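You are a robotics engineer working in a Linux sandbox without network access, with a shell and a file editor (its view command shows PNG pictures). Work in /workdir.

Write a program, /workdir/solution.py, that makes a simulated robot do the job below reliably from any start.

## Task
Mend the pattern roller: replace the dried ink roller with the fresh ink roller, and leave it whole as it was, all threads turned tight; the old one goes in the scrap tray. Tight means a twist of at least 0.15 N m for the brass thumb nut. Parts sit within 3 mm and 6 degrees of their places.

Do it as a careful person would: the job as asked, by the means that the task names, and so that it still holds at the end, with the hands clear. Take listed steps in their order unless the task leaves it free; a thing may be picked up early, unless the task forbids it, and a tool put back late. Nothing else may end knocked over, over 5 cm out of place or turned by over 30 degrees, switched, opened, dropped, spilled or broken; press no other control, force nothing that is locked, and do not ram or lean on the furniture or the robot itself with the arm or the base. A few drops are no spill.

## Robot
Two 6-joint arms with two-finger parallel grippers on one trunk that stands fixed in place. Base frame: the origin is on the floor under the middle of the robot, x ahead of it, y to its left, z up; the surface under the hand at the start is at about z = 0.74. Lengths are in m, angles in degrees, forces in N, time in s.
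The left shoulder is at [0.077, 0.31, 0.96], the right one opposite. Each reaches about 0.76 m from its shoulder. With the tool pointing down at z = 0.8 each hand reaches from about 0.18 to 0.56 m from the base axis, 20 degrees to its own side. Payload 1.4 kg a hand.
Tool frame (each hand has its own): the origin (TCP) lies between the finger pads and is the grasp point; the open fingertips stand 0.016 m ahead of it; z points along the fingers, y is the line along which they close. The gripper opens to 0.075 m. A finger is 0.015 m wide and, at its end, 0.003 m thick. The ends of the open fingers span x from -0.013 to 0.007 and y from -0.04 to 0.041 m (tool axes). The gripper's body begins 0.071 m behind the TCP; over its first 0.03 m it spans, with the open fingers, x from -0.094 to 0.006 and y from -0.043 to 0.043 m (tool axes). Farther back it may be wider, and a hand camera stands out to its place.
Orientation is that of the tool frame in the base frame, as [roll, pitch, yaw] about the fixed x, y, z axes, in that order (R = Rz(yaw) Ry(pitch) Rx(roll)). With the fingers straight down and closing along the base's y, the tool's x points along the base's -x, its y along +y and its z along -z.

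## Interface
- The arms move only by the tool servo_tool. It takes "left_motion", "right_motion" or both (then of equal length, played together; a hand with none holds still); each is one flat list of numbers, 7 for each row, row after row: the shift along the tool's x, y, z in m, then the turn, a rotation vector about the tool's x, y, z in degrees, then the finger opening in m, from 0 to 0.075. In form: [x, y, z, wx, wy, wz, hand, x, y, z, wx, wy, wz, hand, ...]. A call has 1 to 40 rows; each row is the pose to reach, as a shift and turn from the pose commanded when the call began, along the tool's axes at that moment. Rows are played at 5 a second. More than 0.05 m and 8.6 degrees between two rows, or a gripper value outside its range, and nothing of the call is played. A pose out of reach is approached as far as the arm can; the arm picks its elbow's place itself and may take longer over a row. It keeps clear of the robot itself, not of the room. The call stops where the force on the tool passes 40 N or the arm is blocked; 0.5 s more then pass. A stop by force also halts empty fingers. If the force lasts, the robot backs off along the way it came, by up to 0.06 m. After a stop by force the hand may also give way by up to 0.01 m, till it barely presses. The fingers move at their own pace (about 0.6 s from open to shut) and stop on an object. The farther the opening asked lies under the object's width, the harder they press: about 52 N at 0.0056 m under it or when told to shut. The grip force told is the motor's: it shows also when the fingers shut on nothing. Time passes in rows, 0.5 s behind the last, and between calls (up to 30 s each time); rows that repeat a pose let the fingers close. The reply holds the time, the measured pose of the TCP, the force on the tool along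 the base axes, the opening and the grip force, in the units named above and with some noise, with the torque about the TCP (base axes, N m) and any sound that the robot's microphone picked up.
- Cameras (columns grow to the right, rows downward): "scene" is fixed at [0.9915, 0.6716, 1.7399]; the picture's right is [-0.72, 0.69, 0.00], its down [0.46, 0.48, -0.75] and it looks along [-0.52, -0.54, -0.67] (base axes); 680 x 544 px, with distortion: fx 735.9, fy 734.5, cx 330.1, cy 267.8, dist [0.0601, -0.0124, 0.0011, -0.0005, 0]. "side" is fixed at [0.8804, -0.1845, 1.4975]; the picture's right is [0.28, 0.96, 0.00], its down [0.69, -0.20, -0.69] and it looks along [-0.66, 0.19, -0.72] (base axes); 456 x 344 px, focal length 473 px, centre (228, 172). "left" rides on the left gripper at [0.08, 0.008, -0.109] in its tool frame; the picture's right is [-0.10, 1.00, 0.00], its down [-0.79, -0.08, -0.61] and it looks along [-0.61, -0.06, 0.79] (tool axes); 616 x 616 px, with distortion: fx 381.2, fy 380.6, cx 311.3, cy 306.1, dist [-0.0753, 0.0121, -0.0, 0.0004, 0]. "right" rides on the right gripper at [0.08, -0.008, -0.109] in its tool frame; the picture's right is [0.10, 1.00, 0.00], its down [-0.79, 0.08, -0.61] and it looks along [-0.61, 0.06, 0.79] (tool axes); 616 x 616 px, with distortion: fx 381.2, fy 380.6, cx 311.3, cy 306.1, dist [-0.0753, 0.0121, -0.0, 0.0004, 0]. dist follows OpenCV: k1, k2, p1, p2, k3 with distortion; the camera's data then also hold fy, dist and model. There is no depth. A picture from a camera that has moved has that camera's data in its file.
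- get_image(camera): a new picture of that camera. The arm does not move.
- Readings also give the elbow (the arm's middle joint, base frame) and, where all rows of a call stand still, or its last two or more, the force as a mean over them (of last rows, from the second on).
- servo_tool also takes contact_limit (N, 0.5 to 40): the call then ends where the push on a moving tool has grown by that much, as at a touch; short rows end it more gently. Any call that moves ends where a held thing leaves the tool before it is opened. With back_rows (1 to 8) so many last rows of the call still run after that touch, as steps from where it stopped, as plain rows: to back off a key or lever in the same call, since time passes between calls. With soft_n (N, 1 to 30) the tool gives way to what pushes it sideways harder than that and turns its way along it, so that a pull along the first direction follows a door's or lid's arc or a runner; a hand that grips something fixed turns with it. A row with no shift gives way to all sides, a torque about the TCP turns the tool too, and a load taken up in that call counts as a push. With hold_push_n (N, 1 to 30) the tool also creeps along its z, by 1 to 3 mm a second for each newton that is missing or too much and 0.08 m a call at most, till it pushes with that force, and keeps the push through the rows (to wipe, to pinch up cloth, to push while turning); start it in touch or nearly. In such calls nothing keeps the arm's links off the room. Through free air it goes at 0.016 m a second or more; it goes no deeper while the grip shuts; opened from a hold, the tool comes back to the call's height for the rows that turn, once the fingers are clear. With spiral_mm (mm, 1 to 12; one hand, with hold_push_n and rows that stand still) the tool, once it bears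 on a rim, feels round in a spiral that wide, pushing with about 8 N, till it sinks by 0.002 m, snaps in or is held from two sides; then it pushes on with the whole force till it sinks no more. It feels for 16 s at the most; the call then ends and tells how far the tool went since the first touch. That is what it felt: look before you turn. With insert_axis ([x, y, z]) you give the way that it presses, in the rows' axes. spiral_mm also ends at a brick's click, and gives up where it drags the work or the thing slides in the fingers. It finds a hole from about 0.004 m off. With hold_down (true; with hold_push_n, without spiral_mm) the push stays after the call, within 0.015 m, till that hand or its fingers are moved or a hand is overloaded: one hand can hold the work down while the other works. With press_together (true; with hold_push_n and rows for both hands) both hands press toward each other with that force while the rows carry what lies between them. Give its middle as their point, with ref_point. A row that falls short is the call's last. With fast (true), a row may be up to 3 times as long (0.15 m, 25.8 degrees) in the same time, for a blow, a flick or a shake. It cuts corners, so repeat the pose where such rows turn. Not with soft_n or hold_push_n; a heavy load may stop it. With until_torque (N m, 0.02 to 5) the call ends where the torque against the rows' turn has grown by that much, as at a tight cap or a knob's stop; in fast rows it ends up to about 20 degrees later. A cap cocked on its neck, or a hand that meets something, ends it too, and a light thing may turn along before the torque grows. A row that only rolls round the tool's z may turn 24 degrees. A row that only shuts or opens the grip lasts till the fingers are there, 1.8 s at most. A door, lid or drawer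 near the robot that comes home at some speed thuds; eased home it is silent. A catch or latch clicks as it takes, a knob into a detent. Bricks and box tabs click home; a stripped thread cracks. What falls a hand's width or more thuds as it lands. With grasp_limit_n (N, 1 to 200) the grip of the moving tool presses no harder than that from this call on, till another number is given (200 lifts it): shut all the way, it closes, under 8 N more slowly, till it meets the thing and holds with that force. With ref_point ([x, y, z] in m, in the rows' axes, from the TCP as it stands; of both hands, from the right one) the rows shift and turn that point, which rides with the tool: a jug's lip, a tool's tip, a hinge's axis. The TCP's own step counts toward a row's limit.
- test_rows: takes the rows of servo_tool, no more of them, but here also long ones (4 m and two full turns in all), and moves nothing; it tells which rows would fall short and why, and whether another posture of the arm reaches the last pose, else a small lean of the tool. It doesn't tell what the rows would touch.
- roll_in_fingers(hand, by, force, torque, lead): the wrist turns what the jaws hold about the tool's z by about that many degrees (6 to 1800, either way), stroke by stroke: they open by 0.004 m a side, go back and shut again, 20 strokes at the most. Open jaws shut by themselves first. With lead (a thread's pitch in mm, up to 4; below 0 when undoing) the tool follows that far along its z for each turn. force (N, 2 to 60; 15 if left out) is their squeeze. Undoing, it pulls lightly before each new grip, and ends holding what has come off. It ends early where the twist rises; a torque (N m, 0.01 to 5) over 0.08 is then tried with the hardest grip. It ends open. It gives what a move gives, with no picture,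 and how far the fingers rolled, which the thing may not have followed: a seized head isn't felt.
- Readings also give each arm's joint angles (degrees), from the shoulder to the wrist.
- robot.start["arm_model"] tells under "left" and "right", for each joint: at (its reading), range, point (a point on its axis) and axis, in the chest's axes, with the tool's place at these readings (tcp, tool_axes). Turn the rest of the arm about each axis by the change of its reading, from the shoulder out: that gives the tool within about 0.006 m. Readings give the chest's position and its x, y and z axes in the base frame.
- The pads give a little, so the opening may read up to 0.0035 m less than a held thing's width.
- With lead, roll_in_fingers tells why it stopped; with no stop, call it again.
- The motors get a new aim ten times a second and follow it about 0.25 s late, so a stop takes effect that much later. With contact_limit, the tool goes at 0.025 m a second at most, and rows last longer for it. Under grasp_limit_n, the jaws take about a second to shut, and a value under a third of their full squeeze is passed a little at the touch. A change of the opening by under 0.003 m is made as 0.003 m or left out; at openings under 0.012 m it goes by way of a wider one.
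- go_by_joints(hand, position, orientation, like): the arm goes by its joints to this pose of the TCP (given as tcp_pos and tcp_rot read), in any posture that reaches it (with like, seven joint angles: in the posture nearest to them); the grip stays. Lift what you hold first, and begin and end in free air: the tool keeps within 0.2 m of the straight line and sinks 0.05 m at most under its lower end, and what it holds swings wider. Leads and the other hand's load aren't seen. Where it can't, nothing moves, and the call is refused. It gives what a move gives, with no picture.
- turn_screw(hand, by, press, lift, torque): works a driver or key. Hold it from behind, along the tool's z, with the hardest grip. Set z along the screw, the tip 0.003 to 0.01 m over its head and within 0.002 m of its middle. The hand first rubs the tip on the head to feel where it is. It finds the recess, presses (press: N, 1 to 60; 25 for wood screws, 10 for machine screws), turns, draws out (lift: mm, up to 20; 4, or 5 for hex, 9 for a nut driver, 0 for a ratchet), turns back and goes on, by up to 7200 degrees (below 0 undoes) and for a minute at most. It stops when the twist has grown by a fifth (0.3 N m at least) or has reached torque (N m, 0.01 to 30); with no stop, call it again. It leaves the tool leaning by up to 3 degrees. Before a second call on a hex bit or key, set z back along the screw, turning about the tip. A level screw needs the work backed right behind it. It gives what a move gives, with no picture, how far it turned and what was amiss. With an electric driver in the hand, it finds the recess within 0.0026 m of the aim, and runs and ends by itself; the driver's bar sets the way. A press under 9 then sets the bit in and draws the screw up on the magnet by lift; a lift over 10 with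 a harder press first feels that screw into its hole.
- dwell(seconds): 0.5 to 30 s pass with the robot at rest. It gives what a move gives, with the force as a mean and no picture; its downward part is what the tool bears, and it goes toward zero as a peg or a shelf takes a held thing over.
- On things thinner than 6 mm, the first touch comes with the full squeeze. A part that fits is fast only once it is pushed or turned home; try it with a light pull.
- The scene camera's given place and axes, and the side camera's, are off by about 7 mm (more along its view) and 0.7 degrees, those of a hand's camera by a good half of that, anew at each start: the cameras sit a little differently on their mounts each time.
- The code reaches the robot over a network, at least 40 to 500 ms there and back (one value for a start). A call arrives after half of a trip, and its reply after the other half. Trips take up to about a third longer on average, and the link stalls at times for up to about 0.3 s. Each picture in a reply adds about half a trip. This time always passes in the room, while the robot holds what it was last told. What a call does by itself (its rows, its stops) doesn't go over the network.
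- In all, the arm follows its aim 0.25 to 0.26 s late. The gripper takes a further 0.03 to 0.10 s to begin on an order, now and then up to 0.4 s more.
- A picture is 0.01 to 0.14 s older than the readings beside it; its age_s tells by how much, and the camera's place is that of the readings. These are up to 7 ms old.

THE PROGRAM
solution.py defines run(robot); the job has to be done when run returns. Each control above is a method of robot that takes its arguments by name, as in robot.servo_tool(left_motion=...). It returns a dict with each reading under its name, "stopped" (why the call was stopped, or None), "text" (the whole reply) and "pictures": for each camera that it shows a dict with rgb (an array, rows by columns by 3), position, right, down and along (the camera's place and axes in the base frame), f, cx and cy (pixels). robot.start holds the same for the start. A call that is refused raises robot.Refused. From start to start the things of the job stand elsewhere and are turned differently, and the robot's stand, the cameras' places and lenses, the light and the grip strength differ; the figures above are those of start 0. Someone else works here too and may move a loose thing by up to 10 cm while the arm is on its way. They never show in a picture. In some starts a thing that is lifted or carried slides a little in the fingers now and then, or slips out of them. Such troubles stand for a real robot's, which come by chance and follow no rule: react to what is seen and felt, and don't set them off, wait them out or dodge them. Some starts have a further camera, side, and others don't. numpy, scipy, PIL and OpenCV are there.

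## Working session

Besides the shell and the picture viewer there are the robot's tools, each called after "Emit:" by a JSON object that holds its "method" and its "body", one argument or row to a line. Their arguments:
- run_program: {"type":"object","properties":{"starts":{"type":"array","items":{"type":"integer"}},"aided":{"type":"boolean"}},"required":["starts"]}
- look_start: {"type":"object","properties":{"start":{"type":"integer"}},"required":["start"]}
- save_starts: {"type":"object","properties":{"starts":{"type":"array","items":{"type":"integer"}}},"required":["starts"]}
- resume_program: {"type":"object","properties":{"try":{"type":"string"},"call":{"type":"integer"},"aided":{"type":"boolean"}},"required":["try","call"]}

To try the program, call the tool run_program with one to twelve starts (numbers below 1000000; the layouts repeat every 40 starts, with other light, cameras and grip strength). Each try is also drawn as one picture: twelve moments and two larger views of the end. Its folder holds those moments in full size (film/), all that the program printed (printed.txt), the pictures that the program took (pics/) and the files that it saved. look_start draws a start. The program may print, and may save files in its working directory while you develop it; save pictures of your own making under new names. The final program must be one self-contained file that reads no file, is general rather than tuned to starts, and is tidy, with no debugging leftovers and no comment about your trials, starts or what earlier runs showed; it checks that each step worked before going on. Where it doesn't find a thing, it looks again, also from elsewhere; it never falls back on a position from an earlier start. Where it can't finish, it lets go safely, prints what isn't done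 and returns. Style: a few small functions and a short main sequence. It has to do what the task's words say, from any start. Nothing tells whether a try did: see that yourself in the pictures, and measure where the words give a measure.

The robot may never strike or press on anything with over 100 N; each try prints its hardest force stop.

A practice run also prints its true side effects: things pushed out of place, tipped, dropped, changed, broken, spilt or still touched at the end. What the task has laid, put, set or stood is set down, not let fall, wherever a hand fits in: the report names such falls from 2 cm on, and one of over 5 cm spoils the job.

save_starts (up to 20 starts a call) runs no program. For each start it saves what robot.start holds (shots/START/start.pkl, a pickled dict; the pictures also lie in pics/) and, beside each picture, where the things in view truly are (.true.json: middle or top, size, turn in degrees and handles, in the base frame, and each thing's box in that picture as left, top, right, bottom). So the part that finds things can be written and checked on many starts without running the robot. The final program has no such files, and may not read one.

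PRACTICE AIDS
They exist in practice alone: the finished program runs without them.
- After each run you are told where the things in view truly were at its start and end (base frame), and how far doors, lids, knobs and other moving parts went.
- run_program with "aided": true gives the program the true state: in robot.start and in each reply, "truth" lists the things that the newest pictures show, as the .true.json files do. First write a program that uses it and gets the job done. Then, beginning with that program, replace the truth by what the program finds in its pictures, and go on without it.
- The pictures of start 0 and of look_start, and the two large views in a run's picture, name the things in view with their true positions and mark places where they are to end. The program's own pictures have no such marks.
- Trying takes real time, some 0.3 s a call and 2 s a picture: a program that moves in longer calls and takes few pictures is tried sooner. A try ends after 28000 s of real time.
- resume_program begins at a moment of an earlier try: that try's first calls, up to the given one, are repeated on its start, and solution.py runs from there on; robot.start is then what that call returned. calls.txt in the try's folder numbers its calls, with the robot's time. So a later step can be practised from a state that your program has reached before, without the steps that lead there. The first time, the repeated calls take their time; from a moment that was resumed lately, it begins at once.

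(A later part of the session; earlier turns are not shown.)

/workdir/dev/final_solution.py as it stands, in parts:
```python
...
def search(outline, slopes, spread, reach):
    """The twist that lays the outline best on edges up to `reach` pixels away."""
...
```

```bash
cd /workdir; cat dev/p_track.py; cat dev/mk.sh dev/final.py dev/x_flip.py dev/x_drop.py dev/devlib.py dev/rec.py dev/sum.py dev/ed.py
```

```text
# ---------------------------------------------------------------- fitting shapes to pictures

class Solid:
    """A convex shape. `paint` holds up to three weightings of log(r, g, b) that make it stand out by about 1."""

    def __init__(self, points, paint=None, weight=1.0, hollow=False):
        self.points, self.paint, self.weight, self.hollow = np.array(points, float), paint, weight, hollow
        self.faces = np.unique(ConvexHull(self.points).equations.round(7), axis=0)
        random = np.random.default_rng(0)
        ends, share = self.points[random.integers(len(points), size=(2, 200))], random.random((200, 1))
        self.cloud = np.vstack([self.points, ends[0] * share + ends[1] * (1 - share)])

    def rim(self, place, eye):
        """Pairs of corner numbers round the outline, as seen from above."""
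        rays = apply(place, self.points) - eye
        flat = rays[:, :2] / np.maximum(-rays[:, 2:], MM)
        ring = ConvexHull(flat).vertices
        return np.c_[ring, np.roll(ring, -1)]

    def hides(self, place, eye, points):
        eye, points = apply(inv(place), eye), apply(inv(place), points)
        depth = points @ self.faces[:, :3].T + self.faces[:, 3] + 0.3 * MM
        rate = (eye - points) @ self.faces[:, :3].T + 1e-12
        cross = -depth / rate
        enter = np.where(rate < 0, cross, 0).max(1)
        return np.maximum(enter, 0) < np.where(rate > 0, cross, 1).min(1)


class Picture:
    """One picture with its lens; `place` is the camera's pose in the frame one works in."""

    def __init__(self, data):
        self.rgb = data["rgb"].astype(np.float32)
        self.log = np.log(cv2.GaussianBlur(self.rgb, (0, 0), 0.8) + 12)
        self.focus = np.array([data["f"], data.get("fy", data["f"])])
        self.centre = np.array([data["cx"], data["cy"]])
        self.dist = np.array(data.get("dist", np.zeros(5)), float)
        axes = np.array([data["right"], data["down"], data["along"]]).T
        self.place = pose(data["position"], Rotation.from_matrix(axes).as_matrix())
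        self.free = np.ones(self.rgb.shape[:2], np.uint8)

    def pixels(self, points):
        local = apply(inv(self.place), points)
        x, y = np.moveaxis(local[..., :2] / np.maximum(local[..., 2:], MM), -1, 0).clip(-1.5, 1.5)
        k1, k2, p1, p2, k3 = self.dist
        r = x * x + y * y
        gain = 1 + r * (k1 + r * (k2 + r * k3))
        bent = [x * gain + 2 * p1 * x * y + p2 * (r + 2 * x * x),
                y * gain + p1 * (r + 2 * y * y) + 2 * p2 * x * y]
        return np.stack(bent, -1) * self.focus + self.centre

    def on_level(self, pixels, height):
        """Where the rays through these pixels meet a level plane."""
        flat = (np.reshape(pixels, (-1, 1, 2)) - self.centre) / self.focus
        flat = cv2.undistortPoints(flat, np.eye(3), self.dist).reshape(-1, 2)
        rays = np.c_[flat, np.ones(len(flat))] @ self.place[:3, :3].T
        eye = self.place[:3, 3]
        return eye + rays * ((height - eye[2]) / np.minimum(rays[:, 2], -0.02))[:, None]

    def shows(self, pixels, margin=4):
        size = np.array(self.free.shape[::-1])
        u, v = np.clip(pixels, 0, size - 1).astype(int).T
        return ((pixels > margin) & (pixels < size - 1 - margin)).all(1) & (self.free[v, u] > 0)

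    def blobs(self, colour, height):
        """Middle, bearing and spread on a level plane of the largest patches of this colour."""
        red, green, blue = np.moveaxis(self.log, -1, 0)
        tones = np.stack([red - green, blue - green, green - np.percentile(green, 75)], -1)
        for tone in np.reshape(colour[0], (-1, 3)):
            like = (norm((tones - tone) / colour[1], axis=2) < 1) & (self.free > 0)
            _, labels, stats, _ = cv2.connectedComponentsWithStats(like.astype(np.uint8))
            for label in 1 + np.argsort(-stats[1:, 4])[:12]:
                if stats[label, 4] >= 12:
                    points = self.on_level(np.argwhere(labels == label)[:, ::-1], height)
                    sizes, axes = np.linalg.eigh(np.cov(points[:, :2].T))
                    yield points.mean(0), bearing(axes[:, 1]), np.sqrt(sizes[1])

    def mask(self, points, margin=3):
        """Leaves out the part of the picture that these points span."""
        hull = cv2.convexHull(self.pixels(points).round().astype(np.int32))
        cv2.fillConvexPoly(self.free, hull, 0)
        cv2.polylines(self.free, [hull], True, 0, 2 * margin)

    @staticmethod
    def read(image, pixels):
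        u, v = np.moveaxis(pixels.astype(np.float32), -1, 0)
        return cv2.remap(image, u, v, cv2.INTER_LINEAR, borderMode=cv2.BORDER_REPLICATE)


class Outline:
    """Points along the visible outline of placed solids, with their outward normals in a picture."""

    def __init__(self, picture, solids, others=(), spacing=3.0):
        eye, rows = picture.place[:3, 3], []
        for number, (solid, place) in enumerate(solids):
            if solid.paint is None:
                continue
            pairs = solid.rim(place, eye)
            a, b = apply(place, solid.points[pairs.T])
            length = norm(b - a, axis=1) / norm((a + b) / 2 - eye, axis=1) * picture.focus[0]
            ends = np.r_[0, np.cumsum(length)]
            at = np.arange(spacing / 2, ends[-1], spacing)
            side = np.searchsorted(ends, at) - 1
            share = (at - ends[side]) / length[side]
            along = (b - a)[side]
            rows.append(np.c_[a[side] + along * share[:, None], along / norm(along, axis=1)[:, None],
                              np.tile([*np.resize(solid.paint, 9), solid.weight, number], (len(at), 1))])
        whole, rows = len(rows[0]), np.vstack(rows)
        rows = rows[picture.shows(picture.pixels(rows[:, :3]))]
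        for solid, place in [*solids, *others]:
            if len(rows) and not solid.hollow:
                rows = rows[~solid.hides(place, eye, rows[:, :3])]
        self.points, self.paint = rows[:, :3], rows[:, 6:15].reshape(-1, 3, 3)
        self.weight, self.number = rows[:, 15], rows[:, 16].astype(int)
        self.pixels, self.shown = picture.pixels(self.points), (self.number == 0).sum() / max(whole, 1)
        along = picture.pixels(self.points + rows[:, 3:6] * 1e-5) - self.pixels
        self.normal = np.c_[-along[:, 1], along[:, 0]] / (norm(along, axis=1)[:, None] + 1e-12)
        self.picture = picture

    def slopes(self, pivot):
        """How far each point moves outward, in pixels, for each part of a twist about the pivot."""
        moved = [self.picture.pixels(apply(twist(step, pivot), self.points)) for step in np.eye(6) * 1e-5]
        return np.einsum("knc,nc->nk", moved - self.pixels, self.normal) / 1e-5

    def across(self, image, offsets):
        pixels = self.pixels[:, None] + self.normal[:, None] * offsets[..., None]
        return self.picture.read(image, pixels)

    def drops(self, strip, span):
        """How much the paint falls off outward, over `span` places of a strip of log colours."""
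        level = np.einsum("ntc,nkc->knt", strip, self.paint)
        return (level[..., :-span] - level[..., span:]).max(0)

    def contrast(self, reach):
        """How much each place across the outline looks like the solid's edge, from 0 to 1."""
        offsets = np.arange(-reach - 2.0, reach + 3)
        drops, free = self.drops(self.across(self.picture.log, offsets), 4), self.across(self.picture.free, offsets)
        return (drops * free[:, :-4] * free[:, 4:] * 1.5 - 0.2).clip(0, 1)

    def edges(self):
        """The edge's offset at each point to a fraction of a pixel, and how clear that edge is."""
        offsets = np.arange(-5, 5.1, 0.5)
        strip = gaussian_filter1d(self.across(self.picture.rgb, offsets), 1.2, axis=1)
        logs, change = np.log(strip + 12), norm(strip[:, 2:] - strip[:, :-2], axis=2)
        strength = change[:, 3:-3] * (self.drops(logs, 4)[:, 2:-2] * 3).clip(0, 1)
        rows, best = np.arange(len(strip)), (strength * np.exp(-(offsets[4:-4] / 4) ** 2)).argmax(1)
        a, b, c = (change[rows, best + k] for k in (2, 3, 4))
        shift = ((a - c) / np.minimum(2 * (a - 2 * b + c), -1e-6)).clip(-1, 1)
        return offsets[best + 4] + shift * 0.5, (self.drops(logs, 8)[rows, best] * 3 - 0.5).clip(0, 1)


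def search(outline, slopes, spread, reach):
    """The twist that lays the outline best on edges up to `reach` pixels away."""
    score = outline.contrast(reach) * outline.weight[:, None]
    rows, random = np.arange(len(score)), np.random.default_rng(0)
    best, width = np.zeros((1, len(spread))), reach / 4
    bend = slopes.T @ (slopes * outline.weight[:, None]) / outline.weight.sum()
    while width > 0.8:
        smooth = np.pad(gaussian_filter1d(score, width, axis=1), ((0, 0), (1, 1)))
        root = np.linalg.cholesky(inv(bend / (1.3 * width) ** 2 + np.diag(spread ** -2.0)))
        for _ in range(3):
            tries = best[random.integers(len(best), size=300)] + random.normal(size=(300, len(spread))) @ root.T
            tries = np.vstack([best, tries])
            where = (tries @ slopes.T + reach + 1.5).clip(0, 2 * reach + 2).astype(int)
            value = smooth[rows, where].sum(1) * np.exp(-0.01 * ((tries / spread) ** 2).sum(1))
            best = tries[np.argsort(-value)[:12]]
        width /= 1.7
    return best[0]


class Fit:
    """Moves bodies till their outlines lie on a picture's edges.

    A body is (placed solids, pivot pose, spread); the first one carries the others along.
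    `motions` are the results, `match` is the share of the outline that found its edge.
    """

    def __init__(self, picture, bodies, reach=0, others=()):
        self.bodies, self.motions = bodies, [HERE] * len(bodies)
        self.owner = np.repeat(np.arange(len(bodies)), [len(body[0]) for body in bodies])
        self.spread = np.concatenate([body[2] for body in bodies]) + 1e-7
        for span, cut in [(reach, 0), (reach // 3, 0), (0, 3.0), (0, 1.8), (0, 1.2)]:
            if not cut and span < 4:
                continue
            totals = [self.motions[0]] + [self.motions[0] @ motion for motion in self.motions[1:]]
            solids = [(solid, total @ place) for total, body in zip(totals, bodies) for solid, place in body[0]]
            self.outline = outline = Outline(picture, solids, others, 4.0 if span else 2.5)
            if len(outline.points) < 8:
                self.match = self.seen = 0
                return
            slopes = np.hstack([outline.slopes(total @ body[1]) * (self.owner[outline.number, None] * k == k * k)
                                for k, (total, body) in enumerate(zip(totals, bodies))])
            steps = search(outline, slopes, self.spread, span) if span else self.refine(slopes, cut)
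            self.motions = [motion @ twist(step, body[1])
                            for motion, step, body in zip(self.motions, steps.reshape(-1, 6), bodies)]

    def refine(self, slopes, cut):
        so_far = np.concatenate([gap(inv(body[1]) @ motion @ body[1], HERE)
                                 for motion, body in zip(self.motions, self.bodies)])
        offset, clear = self.outline.edges()
        step = np.zeros(len(so_far))
        for _ in range(6):
            miss = offset - slopes @ step
            weight = self.outline.weight * clear * (1 - (miss / cut).clip(-1, 1) ** 2) ** 2
            bend = slopes.T @ (slopes * weight[:, None]) + np.diag(self.spread ** -2.0)
            step = np.linalg.solve(bend, slopes.T @ (weight * offset) - so_far / self.spread ** 2)
        self.found = (abs(miss) < 1.2) & (clear > 0.3)
        self.match, self.seen = self.found.mean(), self.found.sum()
        return step


cd /workdir/dev; cat p_geom.py p_track.py p_model.py p_hand.py p_bench.py p_plan.py p_job.py $1 devlib.py rec.py > ../solution.py; cd ..; python3 -c "import solution"
import re,ast,collections
parts=[open('/workdir/dev/p_%s.py'%p).read() for p in 'head geom track model hand bench plan job'.split()]
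s='\n'.join(l for l in ''.join(parts).split('\n') if not l.rstrip().endswith('#D')).rstrip()+'\n'
open('/workdir/dev/final_solution.py','w').write(s)
t=ast.parse(s); names=collections.Counter(re.findall(r'[A-Za-z_]\w*',s))
defs=set()
for n in ast.walk(t):
    if isinstance(n,(ast.FunctionDef,ast.ClassDef)): defs.add(n.name)
    if isinstance(n,ast.Name) and isinstance(n.ctx,ast.Store): defs.add(n.id)
    if isinstance(n,ast.arg): defs.add(n.arg)
    if isinstance(n,ast.alias): defs.add(n.asname or n.name)
import builtins
print('once:',[d for d in defs if names[d]==1])
print('undefined:',{n.id for n in ast.walk(t) if isinstance(n,ast.Name) and n.id not in defs and not hasattr(builtins,n.id)})
print('long:',[(i+1,len(l)) for i,l in enumerate(s.split('\n')) if len(l)>120]); print(s.count('\n'),'lines')
for f in ast.walk(t):
    if isinstance(f,ast.FunctionDef):
        st={n.id for n in ast.walk(f) if isinstance(n,ast.Name) and isinstance(n.ctx,ast.Store)}|{a.arg for a in f.args.args}; ld={n.id for n in ast.walk(f) if isinstance(n,ast.Name) and isinstance(n.ctx,ast.Load)}
        if st-ld-{'_','self'}: print('unused in',f.name,st-ld-{'_','self'})


# ---- development only: turns the nut upside down, then fastens it
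def run(robot):
    bench = Bench(robot)
    try:
        begin(bench)
        unscrew(bench)
        bench.mounted["nut"] = bench.mounted["nut"] @ FLIP
        fasten(bench)
        print("done")
    except Trouble as trouble:
        print(f"The job is not done: {trouble}.")
    withdraw(bench)


# ---- development only: lets go of each load once, somewhere on its way
_play,_cross,_move=Hand.play,cross,move
_X=dict(rng=None,wait=None,done=set(),inside=False)
def _mv(bench,name,plan,put):
    if _X['rng'] is None: _X['rng']=np.random.default_rng(int(abs(sum(bench.robot.start['left_tcp_pos']))*1e4))
    key=(name,put.__name__); _X['wait']=None
    if key not in _X['done']: _X['done'].add(key); _X['wait']=int(_X['rng'].integers(1,22))
    return _move(bench,name,plan,put)
def _cr(*a):
    _X['inside']=True
    try: return _cross(*a)
    finally: _X['inside']=False
def _pl(self,aims,**o):
    if self.load and _X['inside'] and _X['wait'] is not None:
        k=_X['wait']
        if k>=len(aims): _X['wait']-=len(aims)
        else:
            _X['wait']=None; seq=[(a,0) for a in aims[:k]]+[(a,width_of(self.load,3*MM)) for a in (aims+aims[-1:]*3)[k:k+3]]; seq+=[(seq[-1][0],0)]*4; rows=[]
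            for a,g in seq:
                st=inv(self.aim)@a; rows+=[*st[:3,3],*turn_of(st)/DEG,g]
            note('SOUND drop',self.load,show(shifted(aims[k],self.error)@self.hold)[:3])
            self.reply=self.robot.servo_tool(**{self.side+'_motion':[float(v) for v in rows]}); self.sent=self.bench.work@self.read
            raise Slip
    return _play(self,aims,**o)
Hand.play,cross,move=_pl,_cr,_mv
NAMES={'plate':'side plate','nut':'brass thumb nut','old':'dried ink roller','fresh':'fresh ink roller','tray':'scrap tray','frame':'roller frame'}
def mmdeg(g): return np.r_[g[:3]*1000,g[3:]/DEG]
def show(p): return np.r_[p[:3,3]*1000,bearing(p[:3,0]),tilt_of(p)].round(1)
def ft(h): return np.array(h.reply[h.side+'_ft_force']),np.array(h.reply[h.side+'_wrist_torque']),h.opening*1000,h.reply[h.side+'_gripper_force']
def fmt(a): return ' '.join(np.array2string(x,precision=2,suppress_small=True,max_line_width=200) if isinstance(x,np.ndarray) else ('%.2f'%x if isinstance(x,float) else str(x)) for x in a)
INK=[]


# ---- development only: records every call
import pickle as _pk, time as _tm
_run=run
NOTES=[]; KEPT=[]
class _Rec:
    def __init__(s,robot): s._r=robot; s.start=robot.start; s.Refused=robot.Refused; s.log=[('start',{},robot.start)]; s.truth=robot.start.get('truth'); s.clock=0
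    def __getattr__(s,name):
        f=getattr(s._r,name)
        def call(**kw):
            try: r=f(**kw)
            except s._r.Refused as e: s.log.append((name,kw,e.args)); raise
            s.truth=r.get('truth') or s.truth; s.clock=r.get('clock',s.clock)
            s.log.append((name,kw,{**r,'pictures':{c:{**p,'rgb':None} for c,p in r['pictures'].items()}}))
            for k in r:
                if 'sound' in k or 'hear' in k or 'micro' in k: note('SOUND',k,r[k])
            return r
        return call
_R=[None]
def note(*a): NOTES.append('%3d %3ds '%(len(_R[0].log)-1,_R[0].clock)+fmt(a))
def truth(b,name):
    T={t['name']:t for t in _R[0].truth or []}; t=T.get(NAMES[name])
    if not t: return ''
    if not hasattr(_R[0],'W') or not isinstance(_R[0].__dict__.get('W'),np.ndarray):
        c=[x for x in _R[0].log[0][2].get('truth',[]) if x['name']=='pattern roller board'][0]['centre']; _R[0].W=np.array([c[0]+.06,c[1]+.051,.749])
    return 'T(%d,%d,%d %d/%d)'%(*np.round((t['centre']-_R[0].W)*1000),t['yaw'],t['tilt'])
def keep(b,h,pic): KEPT.append(dict(call=len(_R[0].log)-1,side=h.side,cam=pic.place,tcp=h.place,read=h.read,mount=h.mount,opening=h.opening,load=h.load,hold=h.hold,frame=b.frame,mounted=dict(b.mounted),loose=dict(b.loose),work=b.work,hands=[{k:v for k,v in x.__dict__.items() if k in('mount','error','sent','grip','checked','load','hold')} for x in b.hands]))
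def run(robot):
    _R[0]=r=_Rec(robot); r.W=None; t0=_tm.time()
    try: _run(r)
    finally:
        note('real time',_tm.time()-t0)
        open('notes.txt','w').write('\n'.join(NOTES)+'\n')
        r.log[0]=('start',{},{**robot.start,'pictures':{c:{**p,'rgb':None} for c,p in robot.start['pictures'].items()}})
        _pk.dump(r.log,open('log.pkl','wb')); _pk.dump(KEPT,open('kept.pkl','wb'))
import sys,glob,re
# short digest of runs: python3 sum.py 015
for d in sorted(glob.glob('/workdir/runs/'+sys.argv[1]+'*')):
    try: N=open(d+'/notes.txt').read().split('\n')
    except Exception: print(d,'no notes'); continue
    print('==',d.split('/')[-1],N[-2][:30],'|',open(d+'/printed.txt').read().strip().replace('\n',' ')[:250])
    out=[];al=0;st=0;bl=0
    for l in N:
        w=l.split()
        if len(w)<3: continue
        k=w[2]
        if k=='align': al+=1
        if k=='BLIND': out.append('BLIND@'+w[0])
        if k=='stroke': st+=1
        elif k in('plan','tight') and st: out.append('%dstrokes'%st); st=0
        if k=='plan': out.append('\n  %s %s %s%s'%(w[0],w[3],w[4][0],re.sub(r'\s+',' ',l[l.index('['):l.index(']')+1])))
        if k=='lowered': out.append('al%d>z%s'%(al,l[l.index('[')+1:l.index(']')].split()[2])); al=0
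        if k in('SLIP','SOUND'): out.append(' '.join(w[2:8])+'@'+w[0])
        if k=='short' and 'as much as was asked' not in l and 'torque grew' not in l: out.append('SHORT@'+w[0]+l[l.index('['):][:90])
        if k=='down' and float(w[-3] if 'T(' in l else w[-1])>3: out.append('high')
        if k=='gripped' and float(w[-2])<20: out.append('EMPTY')
        if k=='spot': out.append('spot:'+w[3])
        if k=='tight': out.append(' '.join(w[2:]))
        if k=='lifted?' and float(l[l.index('[')+1:l.index(']')].split()[1])>3.5: out.append('lift%.0f/%.1f'%tuple(map(float,l[l.index('[')+1:l.index(']')].split()[1:])))
        if k=='load':
            m=[float(x) for x in l[l.index('[')+1:l.index(']')].split()]
            if max(float(w[4]),float(w[5]))>.55 and (max(map(abs,m[:3]))>1 or abs(m[4])>2): out.append('slid(%.1f %.1f %.1f)@%s'%(m[0],m[2],m[4],w[0]))
    print('  '+' '.join(out))
def sub(f,a,b):
    s=open(f).read(); assert s.count(a)==1,(f,s.count(a),a); open(f,'w').write(s.replace(a,b))
def cut(f,a,z,b):
    s=open(f).read(); i=s.index(a); j=s.index(z,i) if z else len(s); open(f,'w').write(s[:i]+b+s[j:])
```

```bash
cd /workdir/dev; cat t53.py; python3 t53.py 2>&1 | tail -40; grep -n -E "plan|lowered|align|load" ../runs/024_start85/notes.txt | grep -A60 "plan plate" | tail -90 | cut -c1-200
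```

```text
from load import *
import re
for d in sorted(glob.glob('/workdir/runs/0[12]*_*')):
    if not os.path.exists(d+'/notes.txt') or os.path.basename(d)<'018': continue
    N=open(d+'/notes.txt').read().split('\n'); name=tilt=None
    for l in N:
        m=re.search(r' load (\w+) .* tilt ([\d.]+)',l)
        if m: name,tilt=m[1],float(m[2])
        if 'lowered' in l:
            v=[np.array(x.split(),float) for x in re.findall(r'\[([^\]]*)\]',l)[:2]]; lat=max(norm(x[:2]) for x in v)
            if lat>1.9 or tilt>5: print(os.path.basename(d),l[:9],name,'lat %.1f z %.1f tilt %.1f'%(lat,max(x[2] for x in v),tilt),l[l.find('T('):][:24])
        if ' align' in l and tilt>8: print(os.path.basename(d),l[:9],name,'ALIGN tilt',tilt,l[l.find('T('):][:24])
023_start98 257 473s  fresh lat 24.7 z 33.8 tilt 5.9 T(25,-3,53 -76/7) T(26,-
023_start98 259 476s  fresh lat 24.8 z 33.4 tilt 5.8 T(25,-3,53 -76/6) T(26,-
024_start80 481 1046s plate lat 0.4 z 15.4 tilt 6.3 T(0,-1,50 -89/6) T(0,-47
024_start80 483 1050s plate lat 0.4 z 10.1 tilt 6.3 T(0,-1,45 -89/6) T(0,-48
024_start85 355 619s  plate lat 1.0 z 16.6 tilt 9.6 T(3,-2,49 -85/10) T(0,-4
024_start85 357 622s  plate lat 1.2 z 16.6 tilt 10.3 T(4,-2,48 -85/10) T(0,-4
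024_start85 360 627s  plate ALIGN tilt 10.48 T(3,-3,58 -85/11)
024_start85 368 640s  plate lat 0.9 z 17.0 tilt 8.8 T(3,-2,50 -86/9) T(0,-49
024_start85 370 642s  plate lat 0.9 z 16.4 tilt 10.2 T(3,-2,48 -85/10) T(0,-4
024_start85 373 648s  plate ALIGN tilt 9.47 T(4,-3,60 -85/10)
024_start85 377 654s  plate lat 0.7 z 16.8 tilt 8.2 T(4,-2,51 -85/8) T(0,-49
024_start85 379 656s  plate lat 1.2 z 16.2 tilt 10.1 T(4,-2,48 -85/10) T(0,-4
024_start85 382 662s  plate ALIGN tilt 8.44 T(4,-3,60 -86/9)
024_start85 388 671s  plate lat 0.5 z 16.0 tilt 6.4 T(4,-2,51 -86/7) T(0,-49
024_start85 390 674s  plate lat 1.0 z 15.7 tilt 9.6 T(4,-2,48 -86/10) T(0,-4
024_start85 393 679s  plate ALIGN tilt 9.17 T(4,-3,60 -86/10)
024_start85 395 682s  plate lat 1.0 z 15.6 tilt 9.7 T(4,-2,48 -86/10) T(0,-4
024_start85 397 685s  plate lat 1.0 z 15.9 tilt 9.8 T(4,-2,48 -86/10) T(0,-4
024_start85 402 693s  plate lat 0.8 z 15.7 tilt 8.5 T(4,-2,49 -86/9) T(0,-49
024_start85 404 696s  plate lat 1.0 z 15.6 tilt 9.7 T(4,-2,48 -86/11) T(0,-4
024_start85 409 704s  plate lat 1.0 z 15.4 tilt 8.5 T(4,-2,49 -86/9) T(0,-49
024_start85 411 707s  plate lat 1.0 z 15.8 tilt 9.9 T(4,-2,48 -86/11) T(0,-4
024_start85 416 716s  plate lat 1.1 z 15.5 tilt 7.4 T(4,-2,50 -86/8) T(0,-49
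024_start85 418 718s  plate lat 1.3 z 15.5 tilt 7.8 T(4,-1,50 -86/8) T(0,-49
024_start85 423 726s  plate lat 0.7 z 15.6 tilt 5.5 T(4,-2,52 -86/6) T(0,-49
024_start85 425 728s  plate lat 1.4 z 15.5 tilt 6.0 T(4,-1,51 -86/6) T(0,-49
024_start85 430 736s  plate lat 2.0 z 16.1 tilt 4.5 T(6,-2,53 -86/5) T(0,-49
024_start85 432 739s  plate lat 2.9 z 16.2 tilt 5.8 T(6,-1,52 -87/6) T(0,-49
024_start85 437 747s  plate lat 1.1 z 16.1 tilt 5.0 T(5,-2,52 -86/5) T(0,-49
024_start85 439 749s  plate lat 1.5 z 16.4 tilt 6.4 T(4,-1,51 -87/6) T(0,-48
024_start85 480 819s  plate lat 1.9 z 17.3 tilt 0.2 T(3,-1,56 -87/0) T(0,-48
024_start85 482 823s  plate lat 13.0 z 13.2 tilt 2.4 T(7,7,51 -88/6) T(0,-48,
024_start85 484 825s  plate lat 21.1 z 14.0 tilt 4.5 T(10,15,50 -88/6) T(0,-4
024_start87 409 785s  nut lat 3.0 z 3.5 tilt 0.2 T(6,-44,57 42/163) T(0,-
024_start87 411 788s  nut lat 8.3 z 0.7 tilt 1.1 T(12,-43,54 42/154) T(0,
025_start2 289 543s  nut lat 3.9 z 4.2 tilt 2.0 T(6,-49,58 -155/175) T(1
025_start2 291 546s  nut lat 9.6 z 2.5 tilt 15.8 T(10,-52,54 -153/155) T(
025_start2 293 548s  nut lat 12.3 z -3.0 tilt 14.9 T(13,-54,49 -155/164) T(
025_start6 275 524s  nut lat 1.1 z 4.1 tilt 6.2 T(3,-45,58 138/174) T(0,
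025_start6 277 527s  nut lat 5.0 z -0.6 tilt 5.8 T(6,-46,54 117/134) T(0,
443:368 640s lowered [-0.57  0.69 17.01] [-0.73 -0.34  3.64] [-1.6  1.5 -0.8] [0.   0.02 0.01] 31.60 26.70 T(3,-2,50 -86/9) T(0,-49,26 -90/0)
445:370 642s    load plate 0.97 0.97 517 [ 0.04  0.01 -0.08  0.19 -1.64  0.03] tilt 10.23
448:370 642s lowered [-0.09  0.94 16.43] [-0.41 -0.49  0.72] [-1.9  0.2  0.6] [ 0.05 -0.01  0.03] 31.60 26.60 T(3,-2,48 -85/10) T(0,-49,26 -90/0)
449:373 648s    load plate 0.98 0.98 516 [-0.   -0.01  0.12  0.18 -0.13  0.01] tilt 9.47
452:373 648s   align [ 0.03 -2.08 -0.22  9.6  -0.03 -0.35] [0.22 1.33] T(4,-3,60 -85/10)
453:375 651s    load plate 0.98 0.99 520 [ 0.01  0.01  0.01  0.14 -0.03  0.  ] tilt 5.92
456:375 651s   align [-0.39 -1.16 -0.72  5.82 -0.16 -0.12] [0.51 0.77] T(4,-3,60 -85/6)
458:377 654s    load plate 0.98 0.98 494 [ 0.17  0.02 -0.14  0.08 -2.55  0.02] tilt 8.17
461:377 654s lowered [ 0.54  0.48 16.8 ] [-0.05 -0.43  4.47] [-3.8  1.6 -0.1] [-0.02 -0.05  0.  ] 31.60 27.20 T(4,-2,51 -85/8) T(0,-49,26 -90/0)
463:379 656s    load plate 0.97 0.97 460 [ 0.13  0.01 -0.23 -0.06 -2.24  0.07] tilt 10.06
466:379 656s lowered [ 0.43  1.09 16.22] [-0.15 -0.31  0.82] [ 1.7 -1.   2.8] [0.04 0.02 0.07] 31.60 26.80 T(4,-2,48 -85/10) T(0,-49,26 -90/0)
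467:382 662s    load plate 0.97 0.97 454 [-0.   -0.02  0.02 -0.15 -0.09 -0.01] tilt 8.44
470:382 662s   align [-0.52 -1.77 -0.64  8.47  0.05  0.07] [0.49 1.22] T(4,-3,60 -86/9)
471:384 665s    load plate 0.97 0.97 457 [ 0.   -0.01  0.06 -0.12 -0.03 -0.02] tilt 5.10
474:384 665s   align [-1.4  -1.07 -1.16  4.96  0.49  0.13] [1.43 1.73] T(5,-3,61 -86/5)
475:386 668s    load plate 0.97 0.97 457 [ 0.    0.   -0.03 -0.05  0.03  0.  ] tilt 2.77
478:386 668s   align [-0.43 -0.99  0.94  2.83  0.02  0.2 ] [0.39 0.63] T(4,-2,59 -86/3)
480:388 671s    load plate 0.97 0.97 438 [ 0.15  0.01 -0.23 -0.   -3.71  0.02] tilt 6.43
483:388 671s lowered [ 0.16  0.5  16.03] [ 0.4  -0.01  6.42] [-1.2  1.2  0.3] [ 0.    0.01 -0.01] 31.60 27.10 T(4,-2,51 -86/7) T(0,-49,26 -90/0)
485:390 674s    load plate 0.96 0.96 421 [ 0.1  -0.    0.02  0.15 -3.72  0.12] tilt 9.64
488:390 674s lowered [-0.26  0.96 15.66] [-0.06 -0.28  0.8 ] [ 0.1 -1.   1.6] [ 0.09  0.01 -0.02] 31.60 27.10 T(4,-2,48 -86/10) T(0,-49,26 -90/0)
489:393 679s    load plate 0.97 0.97 423 [ 0.04 -0.01  0.12  0.16 -0.19  0.04] tilt 9.17
492:393 679s   align [-0.17 -1.9  -0.03  9.18  0.28  0.29] [0.09 1.29] T(4,-3,60 -86/10)
494:395 682s    load plate 0.95 0.96 413 [ 0.04  0.02 -0.17  0.11 -1.01  0.08] tilt 9.68
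497:395 682s lowered [-0.45  0.94 15.64] [-0.14 -0.29  0.84] [-1.1  0.5 -0.1] [ 0.05  0.01 -0.04] 31.60 27.40 T(4,-2,48 -86/10) T(0,-49,26 -90/0)
499:397 685s    load plate 0.97 0.97 417 [ 0.04  0.03 -0.14  0.16 -0.38  0.01] tilt 9.81
502:397 685s lowered [-0.13  0.95 15.89] [-0.05 -0.34  0.76] [-3.1  3.  -0.2] [ 0.   -0.04  0.01] 31.60 26.70 T(4,-2,48 -86/10) T(0,-49,26 -90/0)
503:400 690s    load plate 0.96 0.96 413 [-0.   -0.02  0.15  0.03  0.03  0.03] tilt 7.11
506:400 690s   align [-0.08 -1.35 -0.3   7.06  0.16 -0.11] [0.3  0.92] T(4,-3,60 -86/8)
508:402 693s    load plate 0.96 0.97 404 [ 0.07  0.02 -0.12  0.11 -1.95  0.05] tilt 8.53
511:402 693s lowered [-0.33  0.72 15.65] [-0.38 -0.27  2.51] [ 2.5 -1.9  1.9] [-0.08  0.06  0.01] 31.60 27.60 T(4,-2,49 -86/9) T(0,-49,26 -90/0)
513:404 696s    load plate 0.95 0.95 396 [-0.03 -0.02  0.04  0.19 -1.55  0.07] tilt 9.67
516:404 696s lowered [-0.22  0.93 15.56] [-0.2  -0.34  0.63] [ 0.3 -1.9  1.8] [ 0.1  -0.03  0.  ] 31.60 27.00 T(4,-2,48 -86/11) T(0,-49,26 -90/0)
517:407 701s    load plate 0.93 0.93 390 [ 0.07 -0.01  0.03  0.14 -0.24  0.06] tilt 7.96
520:407 701s   align [ 0.09 -1.82 -0.51  7.95  0.16  0.09] [0.15 0.74] T(4,-3,60 -86/9)
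522:409 704s    load plate 0.96 0.96 396 [ 0.02  0.02 -0.13  0.08 -1.06  0.05] tilt 8.53
525:409 704s lowered [-0.5   0.87 15.43] [-0.35 -0.08  2.44] [-1.2  0.7  0.4] [0.02 0.03 0.  ] 31.60 27.50 T(4,-2,49 -86/9) T(0,-49,26 -90/0)
527:411 707s    load plate 0.97 0.96 389 [ 0.08  0.02 -0.18 -0.03 -1.78 -0.06] tilt 9.91
--
600:453 772s plan plate right [90.  36.   5.5 -2.  36.   0. ] put 93.26 36.00 [ 3.4 -0.4 39.   3.3  0. ] (33,)
615:470 804s    load plate 0.95 0.95 554 [ 0.18 -0.02 -0.52  0.1   0.01 -0.09] tilt 0.66
618:472 807s    load plate 0.92 0.92 534 [ 0.    0.   -0.02  0.04  0.01 -0.03] tilt 0.19
621:472 807s   align [-1.24  0.47  0.9   0.03 -0.09 -0.14] [1.39 1.19] T(3,-3,58 -88/0)
622:474 810s    load plate 0.91 0.91 531 [ 0.02 -0.   -0.05  0.05  0.02 -0.05] tilt 0.12
625:474 810s   align [ 0.35  0.91  1.01  0.16 -0.12 -0.26] [0.96 1.13] T(1,-3,58 -87/0)
626:476 814s    load plate 0.93 0.93 538 [-0.04  0.01  0.07 -0.06 -0.02  0.06] tilt 0.33
629:476 814s   align [-1.29 -0.98 -1.68 -0.3   0.23 -0.25] [1.85 1.53] T(3,-2,61 -87/0)
630:478 817s    load plate 0.92 0.92 535 [ 0.   -0.   -0.   -0.03 -0.    0.03] tilt 0.23
633:478 817s   align [-0.44 -0.07 -0.04 -0.24  0.09 -0.22] [0.62 0.29] T(2,-2,59 -87/0)
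635:480 819s    load plate 0.92 0.92 534 [ 0.   -0.01 -0.03  0.01  0.23  0.03] tilt 0.19
638:480 819s lowered [ 1.58  1.09 17.13] [ 1.3   1.08 17.28] [-3.3 -2.8  0.2] [ 0.03 -0.02  0.  ] 31.60 25.90 T(3,-1,56 -87/0) T(0,-48,26 -90/0)
640:482 823s    load plate 0.22 0.45 269 [ 3.62 -0.04 -1.68 -0.14  5.99  0.56] tilt 2.38
643:482 823s lowered [8.6  9.77 9.76] [ 5.96  9.61 13.22] [-1.7 -2.2  0.4] [-0.02 -0.05  0.01] 31.60 25.20 T(7,7,51 -88/6) T(0,-48,26 -90/0)
645:484 825s    load plate 0.07 0.51 309 [ 4.87 -0.34 -3.95  0.01  8.11 -0.58] tilt 4.51
648:484 825s lowered [12.02 17.35  7.61] [ 8.31 16.98 14.  ] [-2.5 -1.8  0. ] [ 0.03 -0.02 -0.04] 31.60 25.60 T(10,15,50 -88/6) T(0,-48,26 -90/0)
649:487 830s    load plate 0.07 0.44 261 [ 3.89 -0.06 -2.18 -0.25  7.83  0.74] tilt 3.86
652:487 830s   align [ -6.87 -13.    -1.71  -3.62   1.18  -2.5 ] [16.54 14.53] T(6,11,62 -87/6)
653:489 833s    load plate 0.07 0.91 508 [-0.54 -0.02  0.18 -0.13  9.92  0.76] tilt 7.85
656:489 833s   align [-5.1  -9.43 -2.81  7.87  0.41 -1.09] [10.05  8.43] T(4,5,61 -88/8)
657:491 837s    load plate 0.92 0.92 512 [ 0.02 -0.01 -0.02 -0.07  0.    0.09] tilt 5.19
660:491 837s   align [-1.73 -6.1  -0.65  5.21  0.35 -1.89] [5.99 4.78] T(1,2,59 -89/5)
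661:493 840s    load plate 0.95 0.95 528 [ 0.03 -0.01 -0.03 -0.04  0.01  0.05] tilt 3.23
664:493 840s   align [-0.31 -3.92 -0.46  3.3   0.27 -1.41] [3.52 3.27] T(0,1,59 -89/3)
665:495 843s    load plate 0.95 0.95 529 [ 0.    0.   -0.01  0.02  0.01 -0.01] tilt 1.92
668:495 843s   align [-0.74 -2.59 -0.03  1.91  0.25 -1.14] [2.68 2.18] T(1,0,59 -90/2)
669:497 846s    load plate 0.95 0.95 530 [ 0.01 -0.   -0.01 -0.01 -0.    0.01] tilt 1.21
672:497 846s   align [-0.15 -1.06  0.01  1.16 -0.01 -0.64] [1.   0.92] T(0,-1,59 -90/1)
674:499 850s    load plate 0.78 0.78 434 [ 0.    0.04 -0.01  0.08 -0.13 -0.14] tilt 1.11
677:499 850s lowered [ 0.8  -0.21  1.52] [-0.6  -0.21  0.  ] [-2.7 -3.3  1. ] [0.03 0.   0.  ] 31.60 25.70 T(1,-2,40 -90/1) T(0,-48,26 -90/0)
679:501 852s    load plate 0.80 0.79 445 [ 0.04 -0.01 -0.08  0.03 -0.37 -0.05] tilt 0.92
682:501 852s lowered [0.72 0.   0.08] [-0.56  0.01 -0.08] [-0.8 -1.6  1.9] [-0.08 -0.05  0.01] 31.60 25.90 T(1,-2,39 -90/1) T(0,-48,26 -90/0)
740:540 895s plan nut left [10.  15.   3.6  0.  15.   0. ] put 10.02 15.36 [  0.3 -44.   53.3  -0.4   0. ] (43,)
768:560 924s plan nut left [10.  22.   3.6  0.  22.   0. ] put 10.02 19.85 [  0.3 -44.   53.3  -0.4   0. ] (41,)
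783:575 948s    load nut 1.00 1.00 76 [-0.04 -0.1  -0.08 -0.16  0.78  0.07] tilt 0.81
787:577 951s    load nut 1.00 1.00 77 [ 0.25  0.02 -0.09 -0.12 -0.86  0.06] tilt 0.35
790:577 951s   align [ 1.99  0.73  0.15 -0.16  0.19  0.11] [2.05 2.05] T(-2,-45,61 120/1)
791:579 954s    load nut 0.97 1.00 75 [ 0.05  0.02 -0.04 -0.1  -0.13  0.04] tilt 0.51
794:579 954s   align [-0.62  0.47  0.3  -0.33  0.33 -0.06] [0.8 0.8] T(1,-44,61 120/1)
795:581 957s    load nut 0.96 1.00 74 [-0.01 -0.01 -0.02 -0.13 -0.03  0.05] tilt 0.57
798:581 957s   align [-0.67  0.09  0.11 -0.42  0.39  0.01] [0.8 0.8] T(1,-44,61 120/1)
799:583 961s    load nut 0.99 1.00 76 [ 0.07 -0.03 -0.08 -0.11  0.06  0.04] tilt 0.31
802:583 961s   align [-0.43 -0.59  1.02 -0.24  0.03 -0.12] [0.81 0.81] T(1,-43,60 120/0)
803:585 964s    load nut 0.97 1.00 75 [ 0.    0.04 -0.06 -0.04  0.11  0.01] tilt 0.18
806:585 964s   align [-0.77 -0.67 -0.79 -0.22 -0.08 -0.16] [1.06 1.06] T(1,-43,62 120/0)
807:587 967s    load nut 0.99 1.00 76 [ 0.07 -0.07 -0.05 -0.04 -0.04  0.02] tilt 0.28
810:587 967s   align [-0.74 -0.44  0.61 -0.27 -0.01 -0.16] [0.91 0.91] T(1,-43,60 120/0)
811:589 970s    load nut 1.00 1.00 77 [ 0.01  0.04 -0.04  0.01  0.14 -0.01] tilt 0.27
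814:589 970s   align [-0.27 -0.54 -0.75 -0.21 -0.14 -0.13] [0.66 0.66] T(0,-43,62 120/0)
816:591 973s    load nut 0.94 0.97 72 [ 0.08  0.   -0.02  0.04 -0.21 -0.01] tilt 0.11
819:591 973s lowered [-0.3  -0.16 -0.67] [-0.3  -0.16 -0.67] [-1.7 -0.5  3. ] [-0.01 -0.04  0.03] 22.60 22.90 T(0,-44,53 120/0) T(0,-48,26 -90/0)
```

```bash
cd /workdir/dev; grep -n -E "plan|look|SOUND|SLIP|spot|seated|post|BLIND" ../runs/024_start85/notes.txt | awk -F: '{print $2}' | sed -E 's/\[[^]]*\] pinch//' | awk '$1>270 && $1<372' | cut -c1-170
```

```text
271 495s look left  [-89.47 -30.16  28.84] frame [ 0.39 -0.32  0.28]
273 497s look left  [-90.41 -28.75  12.3 ] frame [ 0.37 -0.54  0.13]
277 503s look left  [-90.78 -29.5   13.45] frame [ 0.41 -0.58  0.13]
280 505s look left  [-90.13 -32.1   36.49] frame [ 0.37 -0.46  0.27]
285 513s look left  [-88.7  -33.06  45.23] frame [ 0.4  -0.26  0.26]
286 513s plan plate left [-90.   22.    1.8  -2.   22.    0. ] put -89.74 22.00 [ 0.4 -0.3 39.   0.3  0. ] (36,)
288 516s look left  [-89.01 -34.06  55.82] frame [ 0.4  -0.15  0.29]
290 520s look left  [-87.77 -33.63  31.43] frame [ 0.33 -0.34  0.17]
292 522s look left  [-87.29 -33.08  18.88] frame [ 0.34 -0.32  0.08]
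298 530s look left  [-88.59 -33.84  17.59] frame [ 0.33 -0.6   0.1 ]
300 535s SOUND drop plate [ 0.3 -0.6 70. ]
301 539s SLIP plate T(0,-6,52 -90/6)
304 542s look left  [  1.32  -7.07 109.55] frame [ 1.19 -0.33  1.32]
304 542s    seated plate 0.64 [-1.13 -0.17 12.04 -2.38 -0.1  -1.55] z 51.04 T(0,-6,52 -90/6) T(0,-49,26 -90/0)
305 542s plan plate left [-90.   29.    5.5  -2.   29.    0. ] put -90.00 29.00 [-90.  -30.   10.7   0.    0. ] (42,)
307 546s look left  [ 0.22 -8.95 96.73] frame [ 1.93 -0.09  2.4 ]
309 549s look left  [-0.8  -8.44 68.47] frame [ 2.66 -0.12  3.16]
311 552s look left  [ 0.4  -5.45 56.43] frame [ 2.98 -0.06  3.6 ]
313 554s look left  [ 0.85 -5.59 55.95] frame [ 3.54 -0.02  4.29]
314 554s look left  [ 1.05 -5.53 55.84] frame [ 3.49 -0.11  4.33]
316 556s look left  [ 0.78 -5.5  57.03] frame [ 3.48 -0.23  4.34]
318 558s look left  [ 0.61 -5.5  61.03] frame [ 3.47 -0.2   4.34]
323 565s look left  [-89.88 -29.79  39.18] frame [ 3.36 -0.03  4.3 ]
328 573s BLIND left  [-89.57 -32.09  47.88] frame [ 3.36 -0.03  4.3 ]
331 580s look left  [-20.87  -2.23 150.31] frame [3.13 0.24 4.34]
332 580s plan plate left [-90.   15.    5.5  -2.   15.    0. ] put -85.66 15.00 [ 3.1  0.2 39.   4.3  0. ] (34,)
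335 588s BLIND left  [-89.48 -32.02  54.7 ] frame [3.13 0.24 4.34]
337 591s BLIND left  [-93.85 -34.48  30.51] frame [3.13 0.24 4.34]
339 594s BLIND left  [-93.36 -32.96  16.71] frame [3.13 0.24 4.34]
341 596s BLIND left  [-93.16 -33.26  16.71] frame [3.13 0.24 4.34]
345 603s look left  [ 6.13 -6.44 75.26] frame [3.34 0.01 4.28]
347 607s look left  [ 4.77  1.14 63.19] frame [ 3.44 -0.05  4.24]
349 610s look left  [ 4.24 -0.27 62.55] frame [ 3.37 -0.08  4.25]
351 613s look left  [ 4.93 -1.52 62.62] frame [3.4  0.03 4.25]
353 616s look left  [ 4.45 -1.96 63.35] frame [ 3.42 -0.09  4.24]
355 619s look left  [ 3.65 -1.7  52.48] frame [ 3.39 -0.07  4.29]
357 622s look left  [ 4.09 -1.83 51.91] frame [ 3.47 -0.19  4.26]
360 627s look left  [ 2.95 -2.56 61.64] frame [ 3.34 -0.07  4.3 ]
362 630s look left  [ 4.   -3.55 63.46] frame [ 3.29 -0.17  4.33]
364 634s look left  [ 3.68 -3.7  63.21] frame [ 3.3  -0.14  4.33]
366 637s look left  [ 3.7  -2.7  62.77] frame [ 3.33 -0.15  4.34]
368 640s look left  [ 3.15 -2.43 53.26] frame [ 3.29 -0.13  4.36]
370 642s look left  [ 3.63 -2.2  51.49] frame [ 3.36 -0.09  4.31]
```

```bash
cd /workdir/dev; cat > t55.py <<'E'
import glob,re,os,numpy as np
for d in sorted(glob.glob('/workdir/runs/02*_*')):
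    if not os.path.exists(d+'/notes.txt'): continue
    F=[np.array(re.search(r'frame \[([^\]]*)\]',l)[1].split(),float) for l in open(d+'/notes.txt') if ' look ' in l]
    F=np.array(F); s=F[:,0]+44.7*F[:,2]*np.pi/180; w=F[:,0]-43.9*F[:,2]*np.pi/180
    print(os.path.basename(d),'stud x %.1f %.1f wheel x %.1f %.1f y %.1f %.1f'%(s.min(),s.max(),w.min(),w.max(),F[:,1].min(),F[:,1].max()))
E
python3 t55.py
```

```text
020_start110 stud x -0.3 0.9 wheel x -1.2 1.0 y -1.5 0.6
020_start46 stud x -0.8 1.7 wheel x -1.7 0.9 y -0.4 1.6
020_start53 stud x -1.2 1.4 wheel x -1.4 1.1 y -1.1 1.3
020_start55 stud x -0.3 1.1 wheel x -1.1 0.7 y -0.2 1.3
020_start61 stud x -1.4 1.6 wheel x -1.0 1.0 y -0.8 1.4
020_start76 stud x -1.2 2.9 wheel x -1.3 1.0 y -0.9 1.4
022_start45 stud x -0.2 1.2 wheel x -1.1 0.8 y -0.1 1.3
022_start47 stud x -1.2 1.1 wheel x -1.0 0.9 y -0.7 1.5
022_start52 stud x -1.1 1.0 wheel x -1.1 1.0 y -0.8 1.2
022_start54 stud x -0.4 1.3 wheel x -0.8 1.0 y 0.1 1.5
022_start56 stud x -0.9 1.1 wheel x -0.8 1.2 y -0.7 0.9
022_start57 stud x -0.1 1.7 wheel x -1.3 1.3 y -0.0 1.5
022_start59 stud x -0.5 1.3 wheel x -0.9 0.9 y -0.9 1.5
022_start61 stud x -0.9 1.4 wheel x -1.1 0.9 y -0.2 1.6
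023_start60 stud x -0.3 1.2 wheel x -1.1 0.7 y -1.1 0.5
023_start62 stud x -1.1 1.4 wheel x -1.1 1.4 y 0.1 1.9
023_start65 stud x -0.7 1.1 wheel x -1.2 1.1 y -0.7 1.6
023_start66 stud x -1.8 2.3 wheel x -1.0 1.1 y -0.5 1.1
023_start68 stud x -0.5 2.8 wheel x -1.2 0.6 y -0.8 0.6
023_start72 stud x -0.5 1.2 wheel x -1.1 1.0 y -0.1 1.3
023_start73 stud x -0.2 1.1 wheel x -1.0 0.9 y -0.9 1.5
023_start74 stud x -0.4 1.1 wheel x -1.0 0.8 y -0.5 1.9
023_start77 stud x -1.1 1.1 wheel x -1.3 1.1 y 0.1 1.9
023_start78 stud x -1.1 1.2 wheel x -1.4 1.0 y -0.3 2.1
023_start79 stud x -1.3 1.2 wheel x -1.2 0.6 y 0.1 1.9
023_start98 stud x -0.7 1.4 wheel x -0.9 1.1 y -0.5 0.7
024_start80 stud x -0.9 1.8 wheel x -1.4 1.2 y -0.2 2.7
024_start82 stud x -1.3 1.2 wheel x -0.9 1.1 y -0.9 1.0
024_start83 stud x -0.5 2.5 wheel x -1.2 0.5 y -0.7 1.3
024_start85 stud x -0.8 7.2 wheel x -1.8 1.5 y -0.9 1.2
024_start87 stud x -1.2 0.8 wheel x -1.7 1.0 y -0.1 1.7
024_start90 stud x -0.2 2.1 wheel x -1.0 1.8 y -0.8 1.6
025_start0 stud x -1.2 4.6 wheel x -0.8 3.4 y -1.2 1.5
025_start13 stud x -1.4 1.5 wheel x -1.2 1.6 y -1.8 1.1
025_start2 stud x -1.2 1.3 wheel x -2.0 1.6 y -0.5 1.6
025_start22 stud x -0.3 1.8 wheel x -0.8 0.8 y -0.7 2.1
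025_start5 stud x -1.3 1.1 wheel x -1.3 0.8 y -0.2 1.2
025_start6 stud x -1.6 0.8 wheel x -0.9 1.3 y -1.2 1.3
```

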